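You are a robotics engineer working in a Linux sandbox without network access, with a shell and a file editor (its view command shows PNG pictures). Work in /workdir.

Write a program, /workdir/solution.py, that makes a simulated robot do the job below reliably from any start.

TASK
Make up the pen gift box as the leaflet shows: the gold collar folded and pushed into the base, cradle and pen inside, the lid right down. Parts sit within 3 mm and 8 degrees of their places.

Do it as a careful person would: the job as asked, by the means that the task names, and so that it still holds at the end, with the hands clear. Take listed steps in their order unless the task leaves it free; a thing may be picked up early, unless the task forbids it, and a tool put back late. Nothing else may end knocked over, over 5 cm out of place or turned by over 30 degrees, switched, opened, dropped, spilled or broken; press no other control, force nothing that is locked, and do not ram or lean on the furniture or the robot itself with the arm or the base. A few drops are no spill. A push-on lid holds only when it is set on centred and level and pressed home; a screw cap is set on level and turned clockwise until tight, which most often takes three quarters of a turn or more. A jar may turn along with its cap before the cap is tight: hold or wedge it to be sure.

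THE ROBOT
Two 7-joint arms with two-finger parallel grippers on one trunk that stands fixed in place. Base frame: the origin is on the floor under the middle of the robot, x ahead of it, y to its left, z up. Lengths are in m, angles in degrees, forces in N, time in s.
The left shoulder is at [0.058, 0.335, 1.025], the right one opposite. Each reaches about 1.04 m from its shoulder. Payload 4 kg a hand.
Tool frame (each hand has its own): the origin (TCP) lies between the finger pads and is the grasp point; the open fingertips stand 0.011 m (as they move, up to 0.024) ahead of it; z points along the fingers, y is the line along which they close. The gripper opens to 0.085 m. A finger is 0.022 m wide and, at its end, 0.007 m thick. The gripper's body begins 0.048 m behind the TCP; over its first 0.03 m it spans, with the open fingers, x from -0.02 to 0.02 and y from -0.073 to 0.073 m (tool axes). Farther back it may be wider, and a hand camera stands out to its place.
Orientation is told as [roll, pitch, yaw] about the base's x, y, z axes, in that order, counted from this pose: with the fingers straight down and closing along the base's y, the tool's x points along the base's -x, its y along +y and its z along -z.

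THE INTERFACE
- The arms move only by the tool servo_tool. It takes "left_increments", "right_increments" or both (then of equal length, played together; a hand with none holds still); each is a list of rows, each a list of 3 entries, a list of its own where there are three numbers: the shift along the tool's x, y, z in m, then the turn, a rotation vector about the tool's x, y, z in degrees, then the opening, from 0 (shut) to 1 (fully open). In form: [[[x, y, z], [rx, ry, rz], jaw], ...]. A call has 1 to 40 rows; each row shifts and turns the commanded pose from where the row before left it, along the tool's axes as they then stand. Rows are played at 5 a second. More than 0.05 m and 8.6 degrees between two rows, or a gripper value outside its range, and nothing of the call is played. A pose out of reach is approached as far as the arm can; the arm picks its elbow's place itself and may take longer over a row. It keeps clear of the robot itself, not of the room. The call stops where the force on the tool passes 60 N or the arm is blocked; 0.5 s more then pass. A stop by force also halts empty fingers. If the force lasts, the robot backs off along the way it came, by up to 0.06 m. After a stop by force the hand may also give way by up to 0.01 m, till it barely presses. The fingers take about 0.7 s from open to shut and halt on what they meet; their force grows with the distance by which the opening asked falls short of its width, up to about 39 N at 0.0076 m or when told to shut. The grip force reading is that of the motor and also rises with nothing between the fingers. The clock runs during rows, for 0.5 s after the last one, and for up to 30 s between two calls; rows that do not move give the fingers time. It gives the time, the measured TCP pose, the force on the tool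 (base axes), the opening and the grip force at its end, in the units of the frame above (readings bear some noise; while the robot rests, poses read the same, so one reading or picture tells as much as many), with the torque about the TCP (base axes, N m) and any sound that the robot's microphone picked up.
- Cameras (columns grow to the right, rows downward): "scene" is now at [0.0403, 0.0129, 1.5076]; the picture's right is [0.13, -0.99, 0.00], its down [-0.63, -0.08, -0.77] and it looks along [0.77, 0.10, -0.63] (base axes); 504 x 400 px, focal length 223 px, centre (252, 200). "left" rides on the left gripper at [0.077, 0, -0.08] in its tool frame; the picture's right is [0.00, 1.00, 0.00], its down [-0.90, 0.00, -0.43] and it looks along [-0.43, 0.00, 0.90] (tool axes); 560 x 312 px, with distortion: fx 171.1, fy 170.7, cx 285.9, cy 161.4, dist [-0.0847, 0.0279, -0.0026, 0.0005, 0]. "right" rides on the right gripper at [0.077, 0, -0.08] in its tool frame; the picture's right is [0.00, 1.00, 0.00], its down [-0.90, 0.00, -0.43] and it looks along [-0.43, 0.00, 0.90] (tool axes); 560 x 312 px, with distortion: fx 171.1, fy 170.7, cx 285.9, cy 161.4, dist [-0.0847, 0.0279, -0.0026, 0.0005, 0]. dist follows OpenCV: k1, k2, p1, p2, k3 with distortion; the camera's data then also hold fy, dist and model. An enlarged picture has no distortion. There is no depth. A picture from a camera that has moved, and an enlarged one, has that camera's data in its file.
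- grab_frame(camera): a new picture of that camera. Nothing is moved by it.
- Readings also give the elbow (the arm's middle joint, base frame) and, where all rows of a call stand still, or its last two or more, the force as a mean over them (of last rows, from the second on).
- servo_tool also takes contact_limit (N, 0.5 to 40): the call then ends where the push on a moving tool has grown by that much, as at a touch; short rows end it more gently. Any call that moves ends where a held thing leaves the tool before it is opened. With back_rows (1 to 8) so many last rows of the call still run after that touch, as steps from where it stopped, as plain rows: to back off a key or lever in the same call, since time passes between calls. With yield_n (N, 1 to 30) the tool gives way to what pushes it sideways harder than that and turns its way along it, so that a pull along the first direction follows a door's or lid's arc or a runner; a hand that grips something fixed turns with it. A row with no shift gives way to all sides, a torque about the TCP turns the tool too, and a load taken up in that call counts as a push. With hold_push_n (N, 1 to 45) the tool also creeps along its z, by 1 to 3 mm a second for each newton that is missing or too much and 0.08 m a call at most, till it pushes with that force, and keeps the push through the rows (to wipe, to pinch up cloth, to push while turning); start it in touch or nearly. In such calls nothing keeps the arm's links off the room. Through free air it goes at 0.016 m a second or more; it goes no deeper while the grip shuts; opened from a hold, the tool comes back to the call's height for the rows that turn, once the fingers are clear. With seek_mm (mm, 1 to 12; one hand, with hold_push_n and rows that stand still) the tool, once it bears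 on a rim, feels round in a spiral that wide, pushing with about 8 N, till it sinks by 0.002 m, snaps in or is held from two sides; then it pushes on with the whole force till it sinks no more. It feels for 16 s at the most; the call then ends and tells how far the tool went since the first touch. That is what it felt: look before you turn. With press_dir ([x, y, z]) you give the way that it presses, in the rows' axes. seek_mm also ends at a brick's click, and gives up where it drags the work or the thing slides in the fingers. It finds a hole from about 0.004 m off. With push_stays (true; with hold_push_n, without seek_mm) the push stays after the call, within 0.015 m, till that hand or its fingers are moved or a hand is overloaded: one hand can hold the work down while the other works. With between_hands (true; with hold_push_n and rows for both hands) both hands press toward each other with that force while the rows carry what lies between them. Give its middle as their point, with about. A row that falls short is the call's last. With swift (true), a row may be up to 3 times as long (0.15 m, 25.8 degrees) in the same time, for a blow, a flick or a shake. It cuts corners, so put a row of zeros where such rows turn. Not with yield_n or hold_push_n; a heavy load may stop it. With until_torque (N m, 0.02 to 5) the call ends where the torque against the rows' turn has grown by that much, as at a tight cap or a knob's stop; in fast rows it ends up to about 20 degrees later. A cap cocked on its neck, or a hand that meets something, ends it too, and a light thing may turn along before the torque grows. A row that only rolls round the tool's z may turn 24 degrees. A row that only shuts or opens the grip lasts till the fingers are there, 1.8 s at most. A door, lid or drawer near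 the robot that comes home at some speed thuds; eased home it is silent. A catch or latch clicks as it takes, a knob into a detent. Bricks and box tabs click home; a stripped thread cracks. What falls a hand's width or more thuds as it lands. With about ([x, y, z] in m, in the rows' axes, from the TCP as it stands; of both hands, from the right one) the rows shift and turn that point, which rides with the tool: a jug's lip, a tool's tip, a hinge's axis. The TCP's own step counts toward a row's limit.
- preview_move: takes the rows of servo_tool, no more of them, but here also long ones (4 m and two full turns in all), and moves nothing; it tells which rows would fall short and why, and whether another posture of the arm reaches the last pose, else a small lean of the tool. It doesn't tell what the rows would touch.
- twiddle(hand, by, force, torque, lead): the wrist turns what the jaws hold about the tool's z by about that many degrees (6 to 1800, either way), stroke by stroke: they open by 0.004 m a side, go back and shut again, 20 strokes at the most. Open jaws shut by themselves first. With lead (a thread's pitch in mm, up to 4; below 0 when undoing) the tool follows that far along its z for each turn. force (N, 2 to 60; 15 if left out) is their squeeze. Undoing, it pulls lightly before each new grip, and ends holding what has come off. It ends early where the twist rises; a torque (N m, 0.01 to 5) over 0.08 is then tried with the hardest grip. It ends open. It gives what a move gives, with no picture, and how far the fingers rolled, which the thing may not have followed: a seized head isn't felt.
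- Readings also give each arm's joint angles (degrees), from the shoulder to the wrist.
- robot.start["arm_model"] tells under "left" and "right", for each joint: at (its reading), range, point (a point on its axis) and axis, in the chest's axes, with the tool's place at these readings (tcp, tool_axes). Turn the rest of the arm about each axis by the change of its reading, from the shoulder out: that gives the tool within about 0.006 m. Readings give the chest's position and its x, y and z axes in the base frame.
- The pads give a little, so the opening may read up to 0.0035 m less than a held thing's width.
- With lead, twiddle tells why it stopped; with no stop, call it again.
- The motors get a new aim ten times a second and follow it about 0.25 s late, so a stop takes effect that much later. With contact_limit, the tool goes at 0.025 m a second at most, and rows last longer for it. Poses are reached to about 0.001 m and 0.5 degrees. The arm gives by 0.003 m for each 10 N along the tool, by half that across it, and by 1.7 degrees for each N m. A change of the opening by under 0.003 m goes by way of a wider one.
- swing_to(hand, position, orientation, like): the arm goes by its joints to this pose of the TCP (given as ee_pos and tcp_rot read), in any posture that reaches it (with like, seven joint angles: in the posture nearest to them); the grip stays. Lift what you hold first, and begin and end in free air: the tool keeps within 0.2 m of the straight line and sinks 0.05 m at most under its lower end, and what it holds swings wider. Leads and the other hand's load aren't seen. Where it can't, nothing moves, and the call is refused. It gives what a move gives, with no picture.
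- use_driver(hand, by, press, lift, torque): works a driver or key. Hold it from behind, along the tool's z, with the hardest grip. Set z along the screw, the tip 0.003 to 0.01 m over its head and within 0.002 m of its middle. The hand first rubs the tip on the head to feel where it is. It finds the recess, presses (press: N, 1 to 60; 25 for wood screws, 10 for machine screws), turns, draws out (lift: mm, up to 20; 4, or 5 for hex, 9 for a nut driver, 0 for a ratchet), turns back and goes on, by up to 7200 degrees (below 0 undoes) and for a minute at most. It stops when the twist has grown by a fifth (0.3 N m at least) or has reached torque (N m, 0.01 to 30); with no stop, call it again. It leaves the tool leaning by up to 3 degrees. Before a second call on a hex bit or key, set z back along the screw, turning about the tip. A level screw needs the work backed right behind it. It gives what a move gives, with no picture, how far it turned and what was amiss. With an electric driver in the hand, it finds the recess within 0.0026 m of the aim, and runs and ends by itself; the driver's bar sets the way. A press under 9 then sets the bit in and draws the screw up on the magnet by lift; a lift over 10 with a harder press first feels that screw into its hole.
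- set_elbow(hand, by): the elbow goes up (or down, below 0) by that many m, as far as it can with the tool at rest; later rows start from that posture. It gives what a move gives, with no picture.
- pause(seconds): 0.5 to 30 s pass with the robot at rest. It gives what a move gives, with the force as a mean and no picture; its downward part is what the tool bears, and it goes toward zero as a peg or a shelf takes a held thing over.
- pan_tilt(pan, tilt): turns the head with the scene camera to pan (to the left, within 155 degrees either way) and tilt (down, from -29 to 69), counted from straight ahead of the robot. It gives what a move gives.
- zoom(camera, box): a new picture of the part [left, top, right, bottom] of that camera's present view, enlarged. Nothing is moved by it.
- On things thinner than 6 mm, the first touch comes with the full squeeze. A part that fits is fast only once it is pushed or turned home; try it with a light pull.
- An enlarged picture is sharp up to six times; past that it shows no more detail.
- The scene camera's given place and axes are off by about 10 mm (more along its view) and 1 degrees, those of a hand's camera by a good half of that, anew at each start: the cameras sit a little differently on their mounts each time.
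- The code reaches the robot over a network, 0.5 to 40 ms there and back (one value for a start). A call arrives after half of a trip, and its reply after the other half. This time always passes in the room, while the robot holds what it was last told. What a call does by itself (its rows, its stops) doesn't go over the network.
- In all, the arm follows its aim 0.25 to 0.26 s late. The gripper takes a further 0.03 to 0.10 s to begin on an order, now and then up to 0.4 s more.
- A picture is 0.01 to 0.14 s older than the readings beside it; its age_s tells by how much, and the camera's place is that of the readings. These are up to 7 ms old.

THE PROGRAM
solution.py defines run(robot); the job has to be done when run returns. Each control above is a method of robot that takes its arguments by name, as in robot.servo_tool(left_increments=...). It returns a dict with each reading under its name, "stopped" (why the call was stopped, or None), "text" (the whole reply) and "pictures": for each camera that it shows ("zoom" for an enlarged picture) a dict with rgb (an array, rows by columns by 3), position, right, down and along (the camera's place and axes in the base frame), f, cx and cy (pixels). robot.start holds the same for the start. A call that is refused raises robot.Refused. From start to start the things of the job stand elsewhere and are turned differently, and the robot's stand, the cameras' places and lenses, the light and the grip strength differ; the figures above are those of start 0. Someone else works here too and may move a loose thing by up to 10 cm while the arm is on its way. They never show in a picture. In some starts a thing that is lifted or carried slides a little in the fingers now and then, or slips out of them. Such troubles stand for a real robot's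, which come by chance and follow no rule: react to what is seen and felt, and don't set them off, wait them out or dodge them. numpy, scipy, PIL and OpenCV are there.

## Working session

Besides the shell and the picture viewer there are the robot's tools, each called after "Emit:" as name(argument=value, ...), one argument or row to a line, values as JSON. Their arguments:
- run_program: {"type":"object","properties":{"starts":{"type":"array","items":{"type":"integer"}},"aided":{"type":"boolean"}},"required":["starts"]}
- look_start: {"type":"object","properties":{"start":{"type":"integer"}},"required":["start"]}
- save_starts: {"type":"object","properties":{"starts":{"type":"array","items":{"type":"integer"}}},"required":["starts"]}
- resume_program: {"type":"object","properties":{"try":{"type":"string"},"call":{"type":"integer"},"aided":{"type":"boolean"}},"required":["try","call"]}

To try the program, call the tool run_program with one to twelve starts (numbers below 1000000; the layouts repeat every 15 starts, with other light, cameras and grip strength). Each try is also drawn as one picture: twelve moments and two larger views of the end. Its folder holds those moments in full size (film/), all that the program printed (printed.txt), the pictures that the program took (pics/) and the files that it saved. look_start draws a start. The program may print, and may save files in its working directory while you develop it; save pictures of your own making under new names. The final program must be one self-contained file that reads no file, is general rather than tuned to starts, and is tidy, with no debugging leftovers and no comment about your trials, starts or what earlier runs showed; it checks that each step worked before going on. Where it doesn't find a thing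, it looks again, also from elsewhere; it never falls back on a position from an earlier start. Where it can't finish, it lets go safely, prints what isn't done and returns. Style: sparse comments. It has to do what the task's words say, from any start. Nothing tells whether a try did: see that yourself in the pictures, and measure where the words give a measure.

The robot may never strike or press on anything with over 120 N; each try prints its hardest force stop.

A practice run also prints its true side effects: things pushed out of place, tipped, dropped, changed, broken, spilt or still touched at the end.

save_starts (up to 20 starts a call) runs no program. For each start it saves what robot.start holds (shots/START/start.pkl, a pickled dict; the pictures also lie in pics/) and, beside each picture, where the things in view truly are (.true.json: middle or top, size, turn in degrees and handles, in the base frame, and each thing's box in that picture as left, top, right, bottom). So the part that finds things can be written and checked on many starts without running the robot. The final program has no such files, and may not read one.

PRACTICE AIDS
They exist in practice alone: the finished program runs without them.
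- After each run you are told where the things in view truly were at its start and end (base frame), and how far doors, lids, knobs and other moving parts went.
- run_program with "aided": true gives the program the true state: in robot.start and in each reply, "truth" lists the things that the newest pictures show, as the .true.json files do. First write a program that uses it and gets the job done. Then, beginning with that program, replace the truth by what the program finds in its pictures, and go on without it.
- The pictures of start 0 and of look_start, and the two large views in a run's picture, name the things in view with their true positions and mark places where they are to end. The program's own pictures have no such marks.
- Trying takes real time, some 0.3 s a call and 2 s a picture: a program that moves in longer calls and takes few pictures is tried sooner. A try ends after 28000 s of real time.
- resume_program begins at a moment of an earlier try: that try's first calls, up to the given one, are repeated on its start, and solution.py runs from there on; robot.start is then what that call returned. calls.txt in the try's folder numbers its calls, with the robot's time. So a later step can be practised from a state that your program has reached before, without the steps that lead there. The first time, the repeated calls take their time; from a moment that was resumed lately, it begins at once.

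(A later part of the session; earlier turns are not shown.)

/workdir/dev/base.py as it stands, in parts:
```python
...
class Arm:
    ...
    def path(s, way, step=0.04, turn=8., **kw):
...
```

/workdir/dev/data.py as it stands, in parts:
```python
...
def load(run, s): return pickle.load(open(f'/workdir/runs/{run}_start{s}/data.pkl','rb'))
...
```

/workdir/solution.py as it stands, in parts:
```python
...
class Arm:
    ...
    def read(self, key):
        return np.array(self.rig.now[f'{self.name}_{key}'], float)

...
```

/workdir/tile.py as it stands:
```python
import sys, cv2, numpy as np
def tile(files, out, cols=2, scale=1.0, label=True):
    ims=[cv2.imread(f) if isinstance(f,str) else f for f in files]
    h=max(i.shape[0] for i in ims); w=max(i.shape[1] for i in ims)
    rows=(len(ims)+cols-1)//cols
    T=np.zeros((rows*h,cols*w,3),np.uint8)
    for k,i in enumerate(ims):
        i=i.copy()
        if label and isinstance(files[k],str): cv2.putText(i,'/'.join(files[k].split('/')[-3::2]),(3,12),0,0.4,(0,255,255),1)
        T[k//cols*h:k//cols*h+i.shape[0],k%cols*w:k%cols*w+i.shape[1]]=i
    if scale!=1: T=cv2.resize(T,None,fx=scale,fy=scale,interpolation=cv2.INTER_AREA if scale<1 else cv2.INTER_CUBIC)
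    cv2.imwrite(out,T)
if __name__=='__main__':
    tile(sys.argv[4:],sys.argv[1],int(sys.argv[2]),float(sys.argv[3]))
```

View /tmp/t.png

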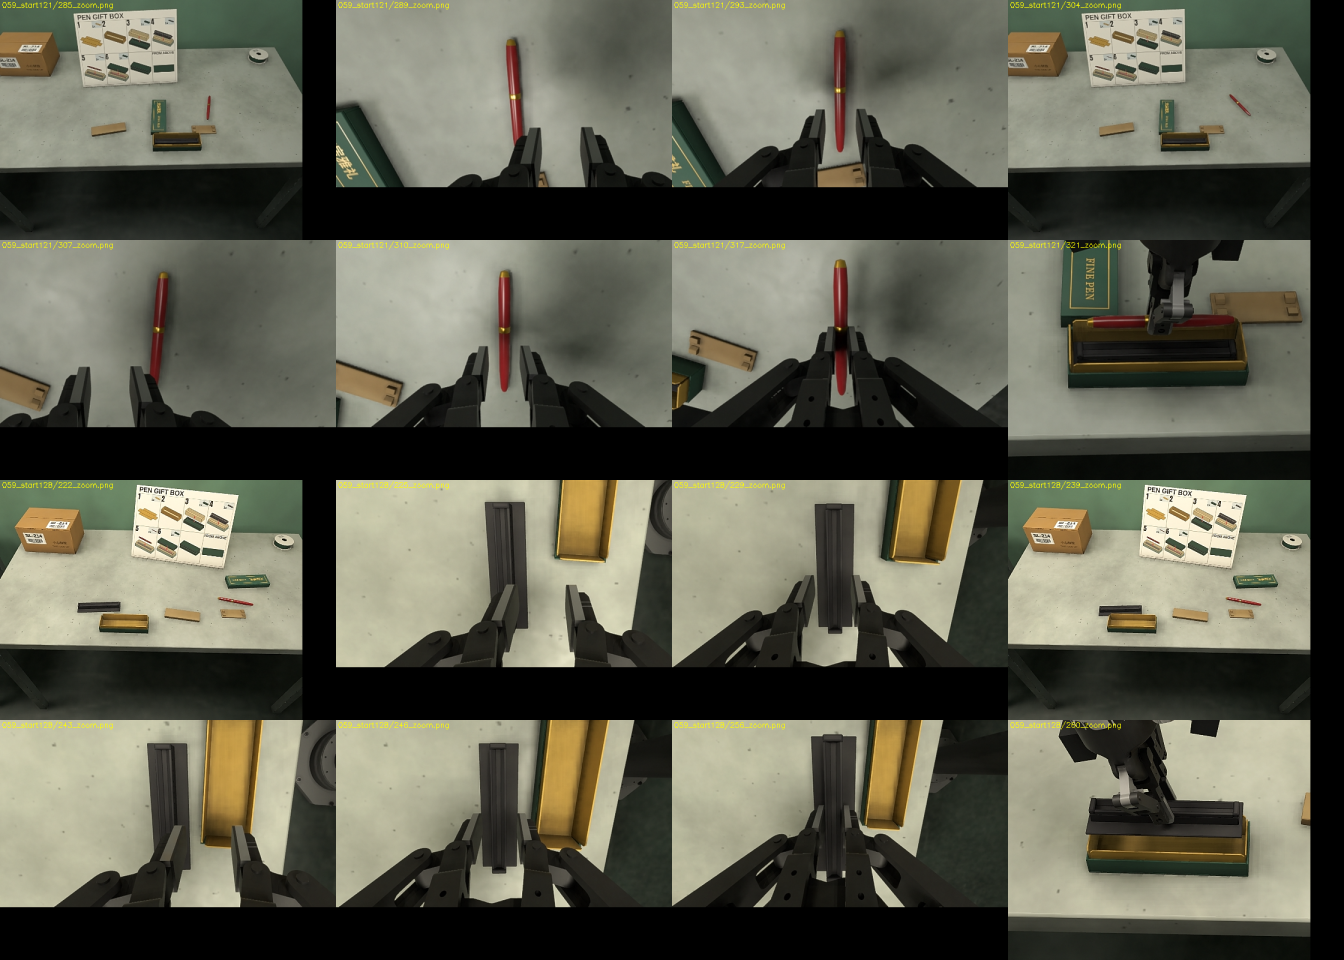

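Emit:
run_program(
  starts=[132,133,134,1005,2011,3017,4023,5029,6035,7041,8047,9053],
  aided=false,
)

```text
start 132: the program ran to its end; ended at 545 s after 406 calls; force stops 0; side effects: none; picture: runs/060_start132/film.png
truly, at the start (base frame, m): pen box base middle [0.816, -0.023, 0.752], turned 159.0 degrees; gold card collar middle [0.604, 0.068, 0.753], turned -83.0 degrees; velvet pen cradle middle [0.82, 0.154, 0.751], turned -38.0 degrees; lacquer pen middle [0.592, -0.17, 0.749], turned 154.0 degrees; pen box lid middle [0.758, -0.244, 0.75], turned -67.0 degrees; pen rest middle [0.629, -0.181, 0.745], turned -102.0 degrees; gold card collar front wall middle [0.563, 0.063, 0.753], turned to -0.0 degrees (shut 90.0, open 0.0); gold card collar left wall middle [0.593, 0.166, 0.753], turned to -0.0 degrees (shut 90.0, open 0.0); gold card collar back wall middle [0.646, 0.073, 0.753], turned to -0.0 degrees (shut 90.0, open 0.0); gold card collar right wall middle [0.616, -0.03, 0.753], turned to -0.0 degrees (shut 90.0, open 0.0)
truly, at the end (base frame, m): pen box base middle [0.703, -0.029, 0.752], turned 90.0 degrees; gold card collar middle [0.703, -0.029, 0.744], turned -90.0 degrees; velvet pen cradle middle [0.702, -0.029, 0.755], turned -90.0 degrees; lacquer pen middle [0.702, -0.029, 0.767], turned 90.0 degrees; pen box lid middle [0.702, -0.029, 0.774], turned 90.0 degrees; pen rest middle [0.629, -0.181, 0.745], turned -103.0 degrees
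truly, parts that move: gold card collar front wall turns from 90 (shut) to 0 (open) degrees: -0 at the start, -0 to 90.2 on the way, 88.2 at the end; gold card collar left wall turns from 90 (shut) to 0 (open) degrees: -0 at the start, -4.3 to 89.8 on the way, 89.3 at the end; gold card collar back wall turns from 90 (shut) to 0 (open) degrees: -0 at the start, -0.2 to 89.9 on the way, 89.8 at the end; gold card collar right wall turns from 90 (shut) to 0 (open) degrees: -0 at the start, -3.5 to 100.9 on the way, 88.9 at the end
collar: the collar has slipped out
The gift box is made up.

start 133: the program ran to its end; ended at 461 s after 346 calls; force stops 0; side effects: none; picture: runs/060_start133/film.png
truly, at the start (base frame, m): pen box base middle [0.833, 0.131, 0.752], turned -118.0 degrees; gold card collar middle [0.613, 0.1, 0.753], turned -70.0 degrees; velvet pen cradle middle [0.68, 0.367, 0.751], turned 81.0 degrees; lacquer pen middle [0.578, -0.132, 0.746], turned -141.0 degrees; pen box lid middle [0.784, -0.208, 0.75], turned -95.0 degrees; pen rest middle [0.65, -0.15, 0.745], turned -90.0 degrees; gold card collar left wall middle [0.579, 0.192, 0.753], turned to -0.0 degrees (shut 90.0, open 0.0); gold card collar right wall middle [0.648, 0.007, 0.753], turned to -0.0 degrees (shut 90.0, open 0.0); gold card collar front wall middle [0.574, 0.085, 0.753], turned to -0.0 degrees (shut 90.0, open 0.0); gold card collar back wall middle [0.652, 0.114, 0.753], turned to -0.0 degrees (shut 90.0, open 0.0)
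truly, at the end (base frame, m): pen box base middle [0.574, -0.285, 0.752], turned -76.0 degrees; gold card collar middle [0.574, -0.284, 0.744], turned -76.0 degrees; velvet pen cradle middle [0.574, -0.285, 0.755], turned -76.0 degrees; lacquer pen middle [0.574, -0.286, 0.767], turned -76.0 degrees; pen box lid middle [0.574, -0.286, 0.774], turned -76.0 degrees; gold card collar right wall middle [0.595, -0.365, 0.76], turned to 87.2 degrees (shut 90.0, open 0.0); gold card collar front wall middle [0.549, -0.291, 0.76], turned to 88.3 degrees (shut 90.0, open 0.0); gold card collar back wall middle [0.599, -0.278, 0.76], turned to 89.7 degrees (shut 90.0, open 0.0); gold card collar left wall middle [0.554, -0.205, 0.76], turned to 91.3 degrees (shut 90.0, open 0.0)
truly, parts that move: gold card collar left wall turns from 90 (shut) to 0 (open) degrees: -0 at the start, -3.8 to 95.7 on the way, 91.3 at the end; gold card collar right wall turns from 90 (shut) to 0 (open) degrees: -0 at the start, -4.3 to 88.2 on the way, 87.2 at the end; gold card collar front wall turns from 90 (shut) to 0 (open) degrees: -0 at the start, -0 to 88.4 on the way, 88.3 at the end; gold card collar back wall turns from 90 (shut) to 0 (open) degrees: -0 at the start, -0 to 90.6 on the way, 89.7 at the end
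The gift box is made up.

start 134: the program ran to its end; ended at 504 s after 370 calls; force stops 0; side effects: none; picture: runs/060_start134/film.png
truly, at the start (base frame, m): pen box base middle [0.801, -0.074, 0.752], turned 57.0 degrees; gold card collar middle [0.603, -0.003, 0.753], turned -103.0 degrees; velvet pen cradle middle [0.758, 0.21, 0.751], turned 52.0 degrees; lacquer pen middle [0.592, -0.154, 0.746], turned 13.0 degrees; pen box lid middle [0.872, -0.271, 0.75], turned 23.0 degrees; gold card collar left wall middle [0.625, 0.093, 0.753], turned to -0.0 degrees (shut 90.0, open 0.0); gold card collar front wall middle [0.562, 0.006, 0.753], turned to -0.0 degrees (shut 90.0, open 0.0); pen rest middle [0.65, -0.25, 0.745], turned -90.0 degrees; gold card collar right wall middle [0.58, -0.1, 0.753], turned to -0.0 degrees (shut 90.0, open 0.0); gold card collar back wall middle [0.643, -0.013, 0.753], turned to -0.0 degrees (shut 90.0, open 0.0)
truly, at the end (base frame, m): pen box base middle [0.603, 0.242, 0.752], turned 76.0 degrees; gold card collar middle [0.603, 0.242, 0.744], turned -104.0 degrees; velvet pen cradle middle [0.604, 0.241, 0.755], turned -104.0 degrees; lacquer pen middle [0.604, 0.24, 0.767], turned -104.0 degrees; pen box lid middle [0.604, 0.242, 0.774], turned 76.0 degrees; gold card collar left wall middle [0.624, 0.322, 0.76], turned to 88.9 degrees (shut 90.0, open 0.0); gold card collar front wall middle [0.579, 0.248, 0.76], turned to 89.7 degrees (shut 90.0, open 0.0); gold card collar back wall middle [0.628, 0.236, 0.76], turned to 88.2 degrees (shut 90.0, open 0.0); pen rest middle [0.65, -0.25, 0.745], turned -90.0 degrees; gold card collar right wall middle [0.583, 0.162, 0.76], turned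 to 89.3 degrees (shut 90.0, open 0.0)
truly, parts that move: gold card collar left wall turns from 90 (shut) to 0 (open) degrees: -0 at the start, -4.6 to 88.9 on the way, 88.9 at the end; gold card collar front wall turns from 90 (shut) to 0 (open) degrees: -0 at the start, -0 to 90.1 on the way, 89.7 at the end; gold card collar right wall turns from 90 (shut) to 0 (open) degrees: -0 at the start, -3.7 to 100.6 on the way, 89.3 at the end; gold card collar back wall turns from 90 (shut) to 0 (open) degrees: -0 at the start, -0.8 to 88.4 on the way, 88.2 at the end
The gift box is made up.

start 1005: the program ran to its end; ended at 471 s after 363 calls; force stops 0; side effects: none; picture: runs/060_start1005/film.png
truly, at the start (base frame, m): pen box base middle [0.802, 0.118, 0.752], turned 177.0 degrees; gold card collar middle [0.627, 0.102, 0.753], turned -102.0 degrees; velvet pen cradle middle [0.744, 0.383, 0.751], turned 143.0 degrees; lacquer pen middle [0.565, -0.086, 0.746], turned 129.0 degrees; pen box lid middle [0.849, -0.25, 0.75], turned 36.0 degrees; gold card collar front wall middle [0.586, 0.111, 0.753], turned to -0.0 degrees (shut 90.0, open 0.0); gold card collar left wall middle [0.648, 0.199, 0.753], turned to -0.0 degrees (shut 90.0, open 0.0); gold card collar back wall middle [0.668, 0.093, 0.753], turned to -0.0 degrees (shut 90.0, open 0.0); gold card collar right wall middle [0.605, 0.006, 0.753], turned to -0.0 degrees (shut 90.0, open 0.0); pen rest middle [0.65, -0.2, 0.745], turned -90.0 degrees
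truly, at the end (base frame, m): pen box base middle [0.564, -0.243, 0.752], turned 91.0 degrees; gold card collar middle [0.564, -0.244, 0.744], turned -89.0 degrees; velvet pen cradle middle [0.564, -0.243, 0.755], turned 91.0 degrees; lacquer pen middle [0.564, -0.242, 0.767], turned -89.0 degrees; pen box lid middle [0.564, -0.243, 0.774], turned 91.0 degrees; gold card collar right wall middle [0.565, -0.326, 0.76], turned to 89.8 degrees (shut 90.0, open 0.0); gold card collar front wall middle [0.539, -0.244, 0.76], turned to 88.5 degrees (shut 90.0, open 0.0); gold card collar back wall middle [0.59, -0.243, 0.76], turned to 89.4 degrees (shut 90.0, open 0.0); gold card collar left wall middle [0.564, -0.161, 0.76], turned to 88.4 degrees (shut 90.0, open 0.0); pen rest middle [0.65, -0.2, 0.745], turned -90.0 degrees
truly, parts that move: gold card collar front wall turns from 90 (shut) to 0 (open) degrees: -0 at the start, -0 to 89.3 on the way, 88.5 at the end; gold card collar left wall turns from 90 (shut) to 0 (open) degrees: -0 at the start, -4.8 to 88.5 on the way, 88.4 at the end; gold card collar back wall turns from 90 (shut) to 0 (open) degrees: -0 at the start, -0.2 to 89.9 on the way, 89.4 at the end; gold card collar right wall turns from 90 (shut) to 0 (open) degrees: -0 at the start, -5.6 to 101.8 on the way, 89.8 at the end
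The gift box is made up.

start 2011: the program ran to its end; ended at 456 s after 350 calls; force stops 0; side effects: none; picture: runs/060_start2011/film.png
truly, at the start (base frame, m): pen box base middle [0.817, 0.106, 0.752], turned 122.0 degrees; gold card collar middle [0.658, 0.16, 0.753], turned -80.0 degrees; velvet pen cradle middle [0.771, 0.315, 0.751], turned -175.0 degrees; lacquer pen middle [0.764, -0.237, 0.746], turned -12.0 degrees; pen box lid middle [0.715, -0.032, 0.75], turned 177.0 degrees; gold card collar left wall middle [0.641, 0.258, 0.753], turned to -0.0 degrees (shut 90.0, open 0.0); gold card collar front wall middle [0.617, 0.153, 0.753], turned to -0.0 degrees (shut 90.0, open 0.0); gold card collar back wall middle [0.699, 0.168, 0.753], turned to -0.0 degrees (shut 90.0, open 0.0); pen rest middle [0.65, -0.2, 0.745], turned -90.0 degrees; gold card collar right wall middle [0.675, 0.063, 0.753], turned to -0.0 degrees (shut 90.0, open 0.0)
truly, at the end (base frame, m): pen box base middle [0.581, -0.092, 0.752], turned 90.0 degrees; gold card collar middle [0.581, -0.092, 0.744], turned -90.0 degrees; velvet pen cradle middle [0.581, -0.092, 0.755], turned 90.0 degrees; lacquer pen middle [0.581, -0.093, 0.767], turned 90.0 degrees; pen box lid middle [0.581, -0.091, 0.774], turned 90.0 degrees; gold card collar right wall middle [0.581, -0.174, 0.76], turned to 92.3 degrees (shut 90.0, open 0.0); pen rest middle [0.65, -0.2, 0.745], turned -90.0 degrees
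truly, parts that move: gold card collar left wall turns from 90 (shut) to 0 (open) degrees: -0 at the start, -3.6 to 100.3 on the way, 86.7 at the end; gold card collar front wall turns from 90 (shut) to 0 (open) degrees: -0 at the start, -0 to 89.5 on the way, 89.4 at the end; gold card collar back wall turns from 90 (shut) to 0 (open) degrees: -0 at the start, -0.5 to 89.1 on the way, 88.6 at the end; gold card collar right wall turns from 90 (shut) to 0 (open) degrees: -0 at the start, -4.8 to 95.2 on the way, 92.3 at the end
The gift box is made up.

start 3017: the program ran to its end; ended at 520 s after 391 calls; force stops 0; side effects: none; picture: runs/060_start3017/film.png
truly, at the start (base frame, m): pen box base middle [0.856, 0.149, 0.752], turned 171.0 degrees; gold card collar middle [0.664, 0.11, 0.753], turned -88.0 degrees; velvet pen cradle middle [0.762, 0.315, 0.751], turned -126.0 degrees; lacquer pen middle [0.657, -0.12, 0.746], turned -118.0 degrees; pen box lid middle [0.848, -0.008, 0.75], turned 45.0 degrees; pen rest middle [0.7, -0.15, 0.745], turned -90.0 degrees; gold card collar left wall middle [0.661, 0.209, 0.753], turned to -0.0 degrees (shut 90.0, open 0.0); gold card collar front wall middle [0.623, 0.109, 0.753], turned to -0.0 degrees (shut 90.0, open 0.0); gold card collar right wall middle [0.668, 0.012, 0.753], turned to -0.0 degrees (shut 90.0, open 0.0); gold card collar back wall middle [0.706, 0.112, 0.753], turned to -0.0 degrees (shut 90.0, open 0.0)
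truly, at the end (base frame, m): pen box base middle [0.611, 0.013, 0.752], turned 90.0 degrees; gold card collar middle [0.611, 0.014, 0.744], turned -90.0 degrees; velvet pen cradle middle [0.611, 0.014, 0.755], turned 90.0 degrees; lacquer pen middle [0.611, 0.013, 0.767], turned -90.0 degrees; pen box lid middle [0.611, 0.013, 0.774], turned 90.0 degrees
truly, parts that move: gold card collar left wall turns from 90 (shut) to 0 (open) degrees: -0 at the start, -3.7 to 96.4 on the way, 89.7 at the end; gold card collar front wall turns from 90 (shut) to 0 (open) degrees: -0 at the start, -0 to 89.9 on the way, 88.3 at the end; gold card collar right wall turns from 90 (shut) to 0 (open) degrees: -0 at the start, -4.5 to 88.6 on the way, 88.5 at the end; gold card collar back wall turns from 90 (shut) to 0 (open) degrees: -0 at the start, -0.2 to 90.2 on the way, 89.6 at the end
The gift box is made up.

start 4023: the program ran to its end; ended at 485 s after 362 calls; force stops 0; side effects: none; picture: runs/060_start4023/film.png
truly, at the start (base frame, m): pen box base middle [0.832, 0.013, 0.752], turned 120.0 degrees; gold card collar middle [0.684, -0.04, 0.753], turned -106.0 degrees; velvet pen cradle middle [0.768, 0.297, 0.751], turned 122.0 degrees; lacquer pen middle [0.568, -0.2, 0.751], turned -85.0 degrees; pen box lid middle [0.787, -0.297, 0.75], turned 130.0 degrees; pen rest middle [0.568, -0.2, 0.745], turned -85.0 degrees; gold card collar left wall middle [0.711, 0.055, 0.753], turned to -0.0 degrees (shut 90.0, open 0.0); gold card collar front wall middle [0.644, -0.028, 0.753], turned to -0.0 degrees (shut 90.0, open 0.0); gold card collar right wall middle [0.656, -0.135, 0.753], turned to -0.0 degrees (shut 90.0, open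 0.0); gold card collar back wall middle [0.724, -0.052, 0.753], turned to -0.0 degrees (shut 90.0, open 0.0)
truly, at the end (base frame, m): pen box base middle [0.578, 0.046, 0.752], turned 75.0 degrees; gold card collar middle [0.579, 0.046, 0.744], turned -105.0 degrees; velvet pen cradle middle [0.58, 0.045, 0.755], turned 75.0 degrees; lacquer pen middle [0.58, 0.045, 0.767], turned 75.0 degrees; pen box lid middle [0.578, 0.046, 0.774], turned -105.0 degrees; pen rest middle [0.576, -0.199, 0.745], turned -86.0 degrees
truly, parts that move: gold card collar left wall turns from 90 (shut) to 0 (open) degrees: -0 at the start, -4.5 to 90.8 on the way, 89.8 at the end; gold card collar front wall turns from 90 (shut) to 0 (open) degrees: -0 at the start, -0 to 88.3 on the way, 88.2 at the end; gold card collar right wall turns from 90 (shut) to 0 (open) degrees: -0 at the start, -4 to 96.9 on the way, 88.4 at the end; gold card collar back wall turns from 90 (shut) to 0 (open) degrees: -0 at the start, -1 to 90.7 on the way, 89.8 at the end
The gift box is made up.

start 5029: the program ran to its end; ended at 470 s after 360 calls; force stops 0; side effects: none; picture: runs/060_start5029/film.png
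truly, at the start (base frame, m): pen box base middle [0.816, 0.15, 0.752], turned -13.0 degrees; gold card collar middle [0.65, 0.148, 0.753], turned -86.0 degrees; velvet pen cradle middle [0.737, 0.35, 0.751], turned -135.0 degrees; lacquer pen middle [0.628, -0.245, 0.746], turned -38.0 degrees; pen box lid middle [0.781, -0.044, 0.75], turned 50.0 degrees; pen rest middle [0.63, -0.132, 0.745], turned -104.0 degrees; gold card collar left wall middle [0.642, 0.246, 0.753], turned to -0.0 degrees (shut 90.0, open 0.0); gold card collar front wall middle [0.608, 0.144, 0.753], turned to -0.0 degrees (shut 90.0, open 0.0); gold card collar back wall middle [0.691, 0.151, 0.753], turned to -0.0 degrees (shut 90.0, open 0.0); gold card collar right wall middle [0.657, 0.049, 0.753], turned to -0.0 degrees (shut 90.0, open 0.0)
truly, at the end (base frame, m): pen box base middle [0.576, -0.031, 0.752], turned -89.0 degrees; gold card collar middle [0.576, -0.03, 0.744], turned -89.0 degrees; velvet pen cradle middle [0.576, -0.03, 0.755], turned 91.0 degrees; lacquer pen middle [0.577, -0.031, 0.767], turned 91.0 degrees; pen box lid middle [0.576, -0.03, 0.774], turned 91.0 degrees
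truly, parts that move: gold card collar left wall turns from 90 (shut) to 0 (open) degrees: -0 at the start, -3.7 to 95.1 on the way, 89.5 at the end; gold card collar front wall turns from 90 (shut) to 0 (open) degrees: -0 at the start, -0 to 90.4 on the way, 89.2 at the end; gold card collar back wall turns from 90 (shut) to 0 (open) degrees: -0 at the start, -0 to 89.3 on the way, 88.8 at the end; gold card collar right wall turns from 90 (shut) to 0 (open) degrees: -0 at the start, -4.5 to 89.5 on the way, 89.2 at the end
The gift box is made up.

start 6035: the program ran to its end; ended at 569 s after 433 calls; force stops 0; side effects: none; picture: runs/060_start6035/film.png
truly, at the start (base frame, m): pen box base middle [0.812, 0.073, 0.752], turned -173.0 degrees; gold card collar middle [0.641, 0.072, 0.753], turned -89.0 degrees; velvet pen cradle middle [0.723, 0.323, 0.751], turned -127.0 degrees; lacquer pen middle [0.542, -0.189, 0.746], turned 88.0 degrees; pen box lid middle [0.835, -0.244, 0.75], turned 94.0 degrees; gold card collar left wall middle [0.64, 0.171, 0.753], turned to -0.0 degrees (shut 90.0, open 0.0); pen rest middle [0.618, -0.127, 0.745], turned -78.0 degrees; gold card collar front wall middle [0.599, 0.072, 0.753], turned to -0.0 degrees (shut 90.0, open 0.0); gold card collar right wall middle [0.642, -0.026, 0.753], turned to -0.0 degrees (shut 90.0, open 0.0); gold card collar back wall middle [0.683, 0.073, 0.753], turned to -0.0 degrees (shut 90.0, open 0.0)
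truly, at the end (base frame, m): pen box base middle [0.591, 0.21, 0.752], turned -105.0 degrees; gold card collar middle [0.591, 0.21, 0.744], turned -105.0 degrees; velvet pen cradle middle [0.592, 0.21, 0.755], turned 75.0 degrees; lacquer pen middle [0.592, 0.21, 0.767], turned 75.0 degrees; pen box lid middle [0.591, 0.21, 0.774], turned 75.0 degrees; gold card collar left wall middle [0.612, 0.29, 0.76], turned to 89.0 degrees (shut 90.0, open 0.0); gold card collar front wall middle [0.567, 0.216, 0.76], turned to 88.9 degrees (shut 90.0, open 0.0); gold card collar back wall middle [0.616, 0.203, 0.76], turned to 89.1 degrees (shut 90.0, open 0.0)
truly, parts that move: gold card collar left wall turns from 90 (shut) to 0 (open) degrees: -0 at the start, -4.2 to 89.1 on the way, 89 at the end; gold card collar front wall turns from 90 (shut) to 0 (open) degrees: -0 at the start, -0 to 89.1 on the way, 88.9 at the end; gold card collar right wall turns from 90 (shut) to 0 (open) degrees: -0 at the start, -3.8 to 101.1 on the way, 89.1 at the end; gold card collar back wall turns from 90 (shut) to 0 (open) degrees: -0 at the start, -0 to 89.6 on the way, 89.1 at the end
The gift box is made up.

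start 7041: the program ran to its end; ended at 532 s after 390 calls; force stops 0; side effects: none; picture: runs/060_start7041/film.png
truly, at the start (base frame, m): pen box base middle [0.826, 0.268, 0.752], turned -91.0 degrees; gold card collar middle [0.607, 0.186, 0.753], turned -80.0 degrees; velvet pen cradle middle [0.702, 0.377, 0.751], turned -85.0 degrees; lacquer pen middle [0.584, -0.06, 0.746], turned -105.0 degrees; pen box lid middle [0.726, 0.076, 0.75], turned -84.0 degrees; gold card collar left wall middle [0.59, 0.284, 0.753], turned to -0.0 degrees (shut 90.0, open 0.0); gold card collar front wall middle [0.565, 0.179, 0.753], turned to -0.0 degrees (shut 90.0, open 0.0); gold card collar back wall middle [0.648, 0.194, 0.753], turned to -0.0 degrees (shut 90.0, open 0.0); pen rest middle [0.65, -0.1, 0.745], turned -90.0 degrees; gold card collar right wall middle [0.623, 0.089, 0.753], turned to -0.0 degrees (shut 90.0, open 0.0)
truly, at the end (base frame, m): pen box base middle [0.583, -0.241, 0.752], turned -89.0 degrees; gold card collar middle [0.584, -0.241, 0.744], turned -89.0 degrees; velvet pen cradle middle [0.583, -0.241, 0.755], turned -89.0 degrees; lacquer pen middle [0.583, -0.24, 0.767], turned -89.0 degrees; pen box lid middle [0.583, -0.241, 0.774], turned -89.0 degrees; gold card collar right wall middle [0.585, -0.323, 0.76], turned to 88.3 degrees (shut 90.0, open 0.0); gold card collar front wall middle [0.558, -0.241, 0.76], turned to 88.5 degrees (shut 90.0, open 0.0); gold card collar back wall middle [0.609, -0.24, 0.76], turned to 89.4 degrees (shut 90.0, open 0.0); wooden block middle [0.607, 0.186, 0.746], turned -80.0 degrees; gold card collar left wall middle [0.582, -0.158, 0.76], turned to 89.9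 degrees (shut 90.0, open 0.0)
truly, parts that move: gold card collar left wall turns from 90 (shut) to 0 (open) degrees: -0 at the start, -5.7 to 100.1 on the way, 89.9 at the end; gold card collar front wall turns from 90 (shut) to 0 (open) degrees: -0 at the start, -0.1 to 89.8 on the way, 88.5 at the end; gold card collar back wall turns from 90 (shut) to 0 (open) degrees: -0 at the start, -0 to 89.9 on the way, 89.4 at the end; gold card collar right wall turns from 90 (shut) to 0 (open) degrees: -0 at the start, -4.5 to 88.3 on the way, 88.3 at the end
collar: stopped in row 1 (left hand): the held thing left the tool; the commanded pose is now the measured one
pen: the fingers missed the pen
The gift box is made up.

start 8047: the program ran to its end; ended at 507 s after 411 calls; force stops 0; side effects: none; picture: runs/060_start8047/film.png
truly, at the start (base frame, m): pen box base middle [0.783, 0.039, 0.752], turned -86.0 degrees; gold card collar middle [0.637, -0.064, 0.753], turned -80.0 degrees; velvet pen cradle middle [0.756, 0.229, 0.751], turned -119.0 degrees; lacquer pen middle [0.594, -0.321, 0.749], turned -17.0 degrees; pen box lid middle [0.843, -0.19, 0.75], turned -99.0 degrees; pen rest middle [0.634, -0.32, 0.745], turned -82.0 degrees; gold card collar right wall middle [0.655, -0.161, 0.753], turned to -0.0 degrees (shut 90.0, open 0.0); gold card collar front wall middle [0.596, -0.071, 0.753], turned to -0.0 degrees (shut 90.0, open 0.0); gold card collar left wall middle [0.62, 0.033, 0.753], turned to -0.0 degrees (shut 90.0, open 0.0); gold card collar back wall middle [0.679, -0.056, 0.753], turned to -0.0 degrees (shut 90.0, open 0.0)
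truly, at the end (base frame, m): pen box base middle [0.583, 0.163, 0.752], turned -90.0 degrees; gold card collar middle [0.583, 0.163, 0.744], turned -90.0 degrees; velvet pen cradle middle [0.583, 0.163, 0.755], turned 89.0 degrees; lacquer pen middle [0.583, 0.163, 0.767], turned 89.0 degrees; pen box lid middle [0.583, 0.164, 0.774], turned -90.0 degrees; pen rest middle [0.634, -0.32, 0.745], turned -82.0 degrees; gold card collar left wall middle [0.583, 0.246, 0.76], turned to 88.2 degrees (shut 90.0, open 0.0); gold card collar front wall middle [0.557, 0.163, 0.76], turned to 89.2 degrees (shut 90.0, open 0.0); gold card collar back wall middle [0.608, 0.163, 0.76], turned to 88.8 degrees (shut 90.0, open 0.0)
truly, parts that move: gold card collar right wall turns from 90 (shut) to 0 (open) degrees: -0 at the start, -5.1 to 90.4 on the way, 90 at the end; gold card collar front wall turns from 90 (shut) to 0 (open) degrees: -0 at the start, -0 to 89.4 on the way, 89.2 at the end; gold card collar left wall turns from 90 (shut) to 0 (open) degrees: -0 at the start, -4 to 96.9 on the way, 88.2 at the end; gold card collar back wall turns from 90 (shut) to 0 (open) degrees: -0 at the start, -0 to 89.8 on the way, 88.8 at the end
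The gift box is made up.

start 9053: the program ran to its end; ended at 539 s after 415 calls; force stops 0; side effects: none; picture: runs/060_start9053/film.png
truly, at the start (base frame, m): pen box base middle [0.752, -0.098, 0.752], turned -95.0 degrees; gold card collar middle [0.636, -0.107, 0.753], turned -99.0 degrees; velvet pen cradle middle [0.67, 0.209, 0.751], turned -86.0 degrees; lacquer pen middle [0.71, -0.32, 0.746], turned 76.0 degrees; pen box lid middle [0.821, -0.39, 0.75], turned 94.0 degrees; gold card collar right wall middle [0.621, -0.205, 0.753], turned to -0.0 degrees (shut 90.0, open 0.0); pen rest middle [0.65, -0.3, 0.745], turned -90.0 degrees; gold card collar front wall middle [0.595, -0.101, 0.753], turned to -0.0 degrees (shut 90.0, open 0.0); gold card collar back wall middle [0.677, -0.113, 0.753], turned to -0.0 degrees (shut 90.0, open 0.0); gold card collar left wall middle [0.651, -0.009, 0.753], turned to -0.0 degrees (shut 90.0, open 0.0)
truly, at the end (base frame, m): pen box base middle [0.589, 0.125, 0.752], turned -90.0 degrees; gold card collar middle [0.589, 0.125, 0.744], turned -90.0 degrees; velvet pen cradle middle [0.59, 0.124, 0.755], turned -90.0 degrees; lacquer pen middle [0.59, 0.125, 0.767], turned 90.0 degrees; pen box lid middle [0.59, 0.125, 0.774], turned -90.0 degrees; pen rest middle [0.65, -0.3, 0.745], turned -90.0 degrees; gold card collar left wall middle [0.59, 0.208, 0.76], turned to 88.8 degrees (shut 90.0, open 0.0)
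truly, parts that move: gold card collar right wall turns from 90 (shut) to 0 (open) degrees: -0 at the start, -4.5 to 89.7 on the way, 89.4 at the end; gold card collar front wall turns from 90 (shut) to 0 (open) degrees: -0 at the start, -0 to 90.6 on the way, 89.9 at the end; gold card collar back wall turns from 90 (shut) to 0 (open) degrees: -0 at the start, -0.7 to 88.6 on the way, 88.1 at the end; gold card collar left wall turns from 90 (shut) to 0 (open) degrees: -0 at the start, -3.7 to 100 on the way, 88.8 at the end
The gift box is made up.
```

```bash
cd /workdir; for d in runs/05[4-8]*; do [ -f $d/log.txt ] && python3 - $d <<'E'
import sys,re
L=open(sys.argv[1]+'/log.txt').read().split('\n')
out=[]
for key in ('DONE cradle','poised pen','pen down','DONE pen','DONE lid'):
    l=[x for x in L if key in x]
    if l:
        m=re.search(r'pen\[[^\]]*\] y\S+ t(\S+)', l[-1]) or re.search(r'tilt (\S+)', l[-1])
        out.append(m.group(1) if m else '?')
print(sys.argv[1][-3:].strip('t'), '/'.join(out), end='; ')
E
done; echo; python3 - <<'E'
import json,glob
f=sorted(glob.glob('/workdir/shots/*/pics/*scene.true.json'))[:1] or glob.glob('/workdir/start0/pics/*.true.json')
print(f)
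d=json.load(open(f[0]))
for o in (d if isinstance(d,list) else d.get('things',d.values())):
    if isinstance(o,dict) and ('pen' in o.get('name','')): print(o)
E
grep -n "def pen_shape" -A8 solution.py
```

```text
45 0/0/0/5/7; 54 13/13/13/11/11; 55 0/6/6/11/11; 56 0/2/2/11/11; 57 13/14/14/11/11; 58 0/2/2/10/11; 59 0/1/1/2/3; 60 0/6/6/11/11; 61 0/1/1/11/11; 62 0/13/13/18/15; 63 0/10/10/10/11; 64 84/83/83/79/79; 63 0/38/38/35/34; 65 170/169/169/168/169; 66 0/20/20/23/22; 67 126/125/125/124; 68 0/7/6/11/11; 69 13/2/2/8/10; 70 0/18/18/22/21; 72 13/3/3/2/3; 73 0/6/6/5/7; 74 0/21/21/34/34; 75 0/6/5/2/2; 76 0/1/1/23/23; 77 0/96/96/108/103; 78 0/35/35/34; 79 84/83/83/79/79; 80 170/167/167/146/146; 81 0/1/1/0/3; 82 126/124/124/124; 83 0/1/1/1/1; 84 13/12/13/11/11; 85 0/3/3/9/11; 86 0/14/13/19/15; 87 13/12/13/11/11; 88 0/3/3/11/11; 89 0/5/4/1/2; 90 0/1/1/14/11; 91 0/1/1/3/5; 92 0/0/0/6/11; 93 0/55/55/54/56; 94 84/79/80/79/79; 95 170/169/169/169/169; 96 0/102/102/101/101; 97 126/126/126/124; 98 0/1/1/1/1; 100 0/4/4/11/11; 101 0/0/1/2/3; 102 13/10/10/9/11; 103 0/1/2/5/7; 104 0/0/0/23/23; 105 0/0/0/6/11; 106 0/2/2/11/11; 107 0/6/6/3/6; 108 0/17/17/11/11; 97 126/126/126/124/124; 98 0/0/0/5/8; 99 13/12/13/11/11; 
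['/workdir/shots/0/pics/000_scene.true.json']
{'name': 'pen box base', 'centre': [0.802, 0.118, 0.752], 'size': [0.172, 0.058, 0.024], 'yaw': 177.0, 'tilt': 0, 'foot_top_z': [0.74, 0.764], 'box': [245, 210, 264, 241]}
{'name': 'velvet pen cradle', 'centre': [0.744, 0.383, 0.751], 'size': [0.161, 0.047, 0.022], 'yaw': 143.0, 'tilt': 0, 'foot_top_z': [0.74, 0.762], 'box': [180, 227, 203, 236]}
{'name': 'lacquer pen', 'centre': [0.565, -0.086, 0.746], 'size': [0.138, 0.012, 0.012], 'yaw': 129.0, 'tilt': 0, 'foot_top_z': [0.74, 0.752], 'box': [284, 267, 313, 284]}
{'name': 'pen box lid', 'centre': [0.849, -0.25, 0.75], 'size': [0.172, 0.058, 0.02], 'yaw': 36.0, 'tilt': 0, 'foot_top_z': [0.74, 0.76], 'box': [316, 212, 343, 242]}
{'name': 'pen rest', 'centre': [0.65, -0.2, 0.745], 'size': [0.09, 0.04, 0.01], 'yaw': -90.0, 'tilt': 0, 'foot_top_z': [0.74, 0.749], 'box': [315, 255, 339, 267]}
372:def pen_shape(form):
373-    """The form holds how much thicker the pen looks, which depends on what lies behind it."""
374-    rings = np.array([(PEN_LENGTH / 2, 0.003), (0.0625, 0.0045), (0.055, 0.0053), (0.04, 0.0058)]) + [0, form[0]]
375-    return [('pen', np.array([[s * x, r * cos(a), PEN_WIDTH / 2 + r * sin(a)]
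376-                              for x, r in rings for s in (1, -1) for a in range(0, 360, 30)]))]
377-
378-
379-def rest_shape(_):
380-    posts = [('wood', block((s * 0.032, s * 0.042), 0.028, (0, 0.01))) for s in (1, -1)]
```

```bash
cd /workdir; cat > dev/scenes.py <<'E'
import sys, glob, json
sys.path.insert(0, '/workdir')
from tile import tile
import cv2
fs = []
for spec in sys.argv[1:]:
    run, a, b = spec.split(':')
    P = sorted(glob.glob(f'/workdir/runs/{run}/pics/*_zoom.png'))
    fs += [p for p in P if int(a) <= int(p.split('/')[-1][:3]) <= int(b)]
print(len(fs)); tile(fs[:30], '/tmp/t.png', 6, 0.42)
E
for s in 132 7041; do ls runs/060_start$s/pics | grep zoom.png | cut -c1-3 | tr '\n' ' '; echo; done; python3 dev/scenes.py 060_start132:95:175 060_start7041:95:175
```

```text
008 012 015 019 022 026 031 035 038 042 045 050 054 057 067 071 084 088 094 098 101 122 126 129 144 148 161 165 178 187 203 204 205 208 209 210 220 241 244 248 249 253 256 263 267 277 280 286 289 292 302 305 306 309 310 328 331 335 336 340 341 344 352 355 356 359 360 381 384 389 390 393 396 404 408 409 412 413 422 442 445 449 
009 013 016 020 023 027 034 037 041 044 048 052 056 059 070 079 083 086 097 100 111 114 119 123 126 140 144 158 170 180 198 199 200 203 204 205 215 241 244 248 249 253 256 263 267 268 271 272 290 293 297 298 302 303 306 317 321 324 333 336 337 340 341 361 364 370 371 374 377 388 391 392 395 396 402 425 428 433 
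20
```

View /tmp/t.png

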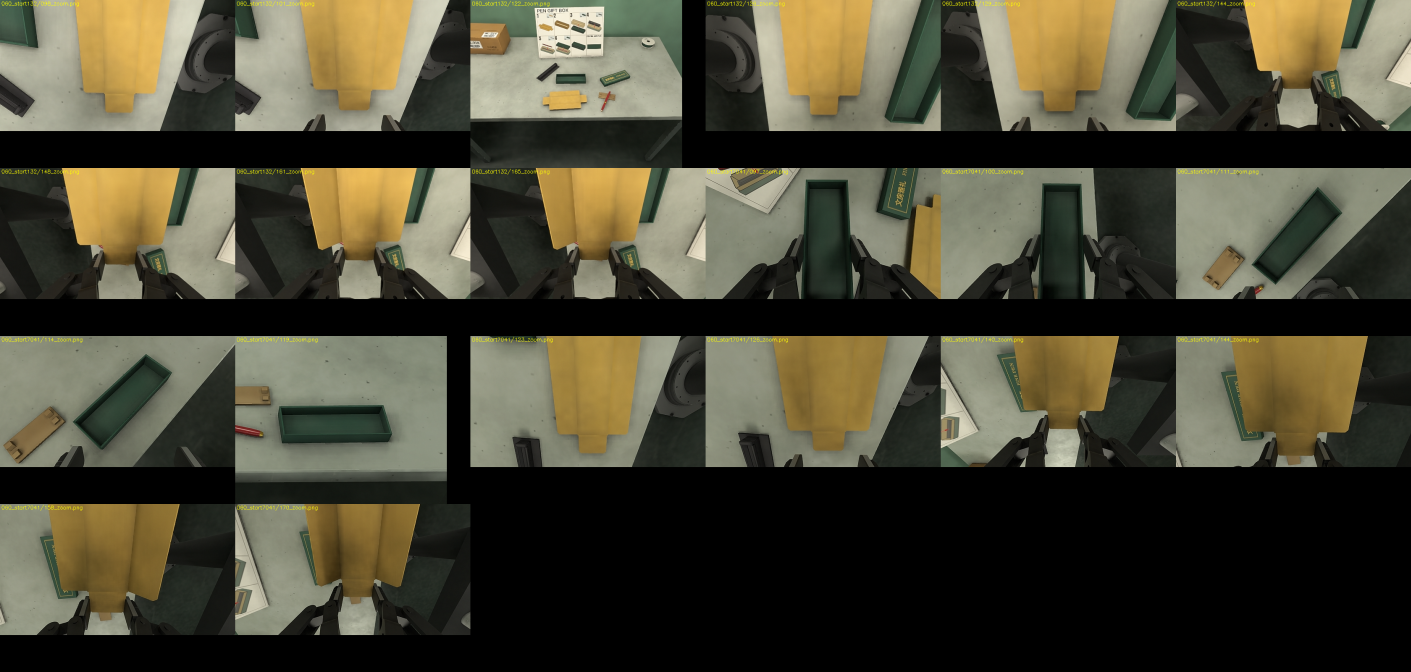

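```bash
cd /workdir; python3 dev/scenes.py 060_start7041:52:100 060_start7041:298:333
```

```text
17
```

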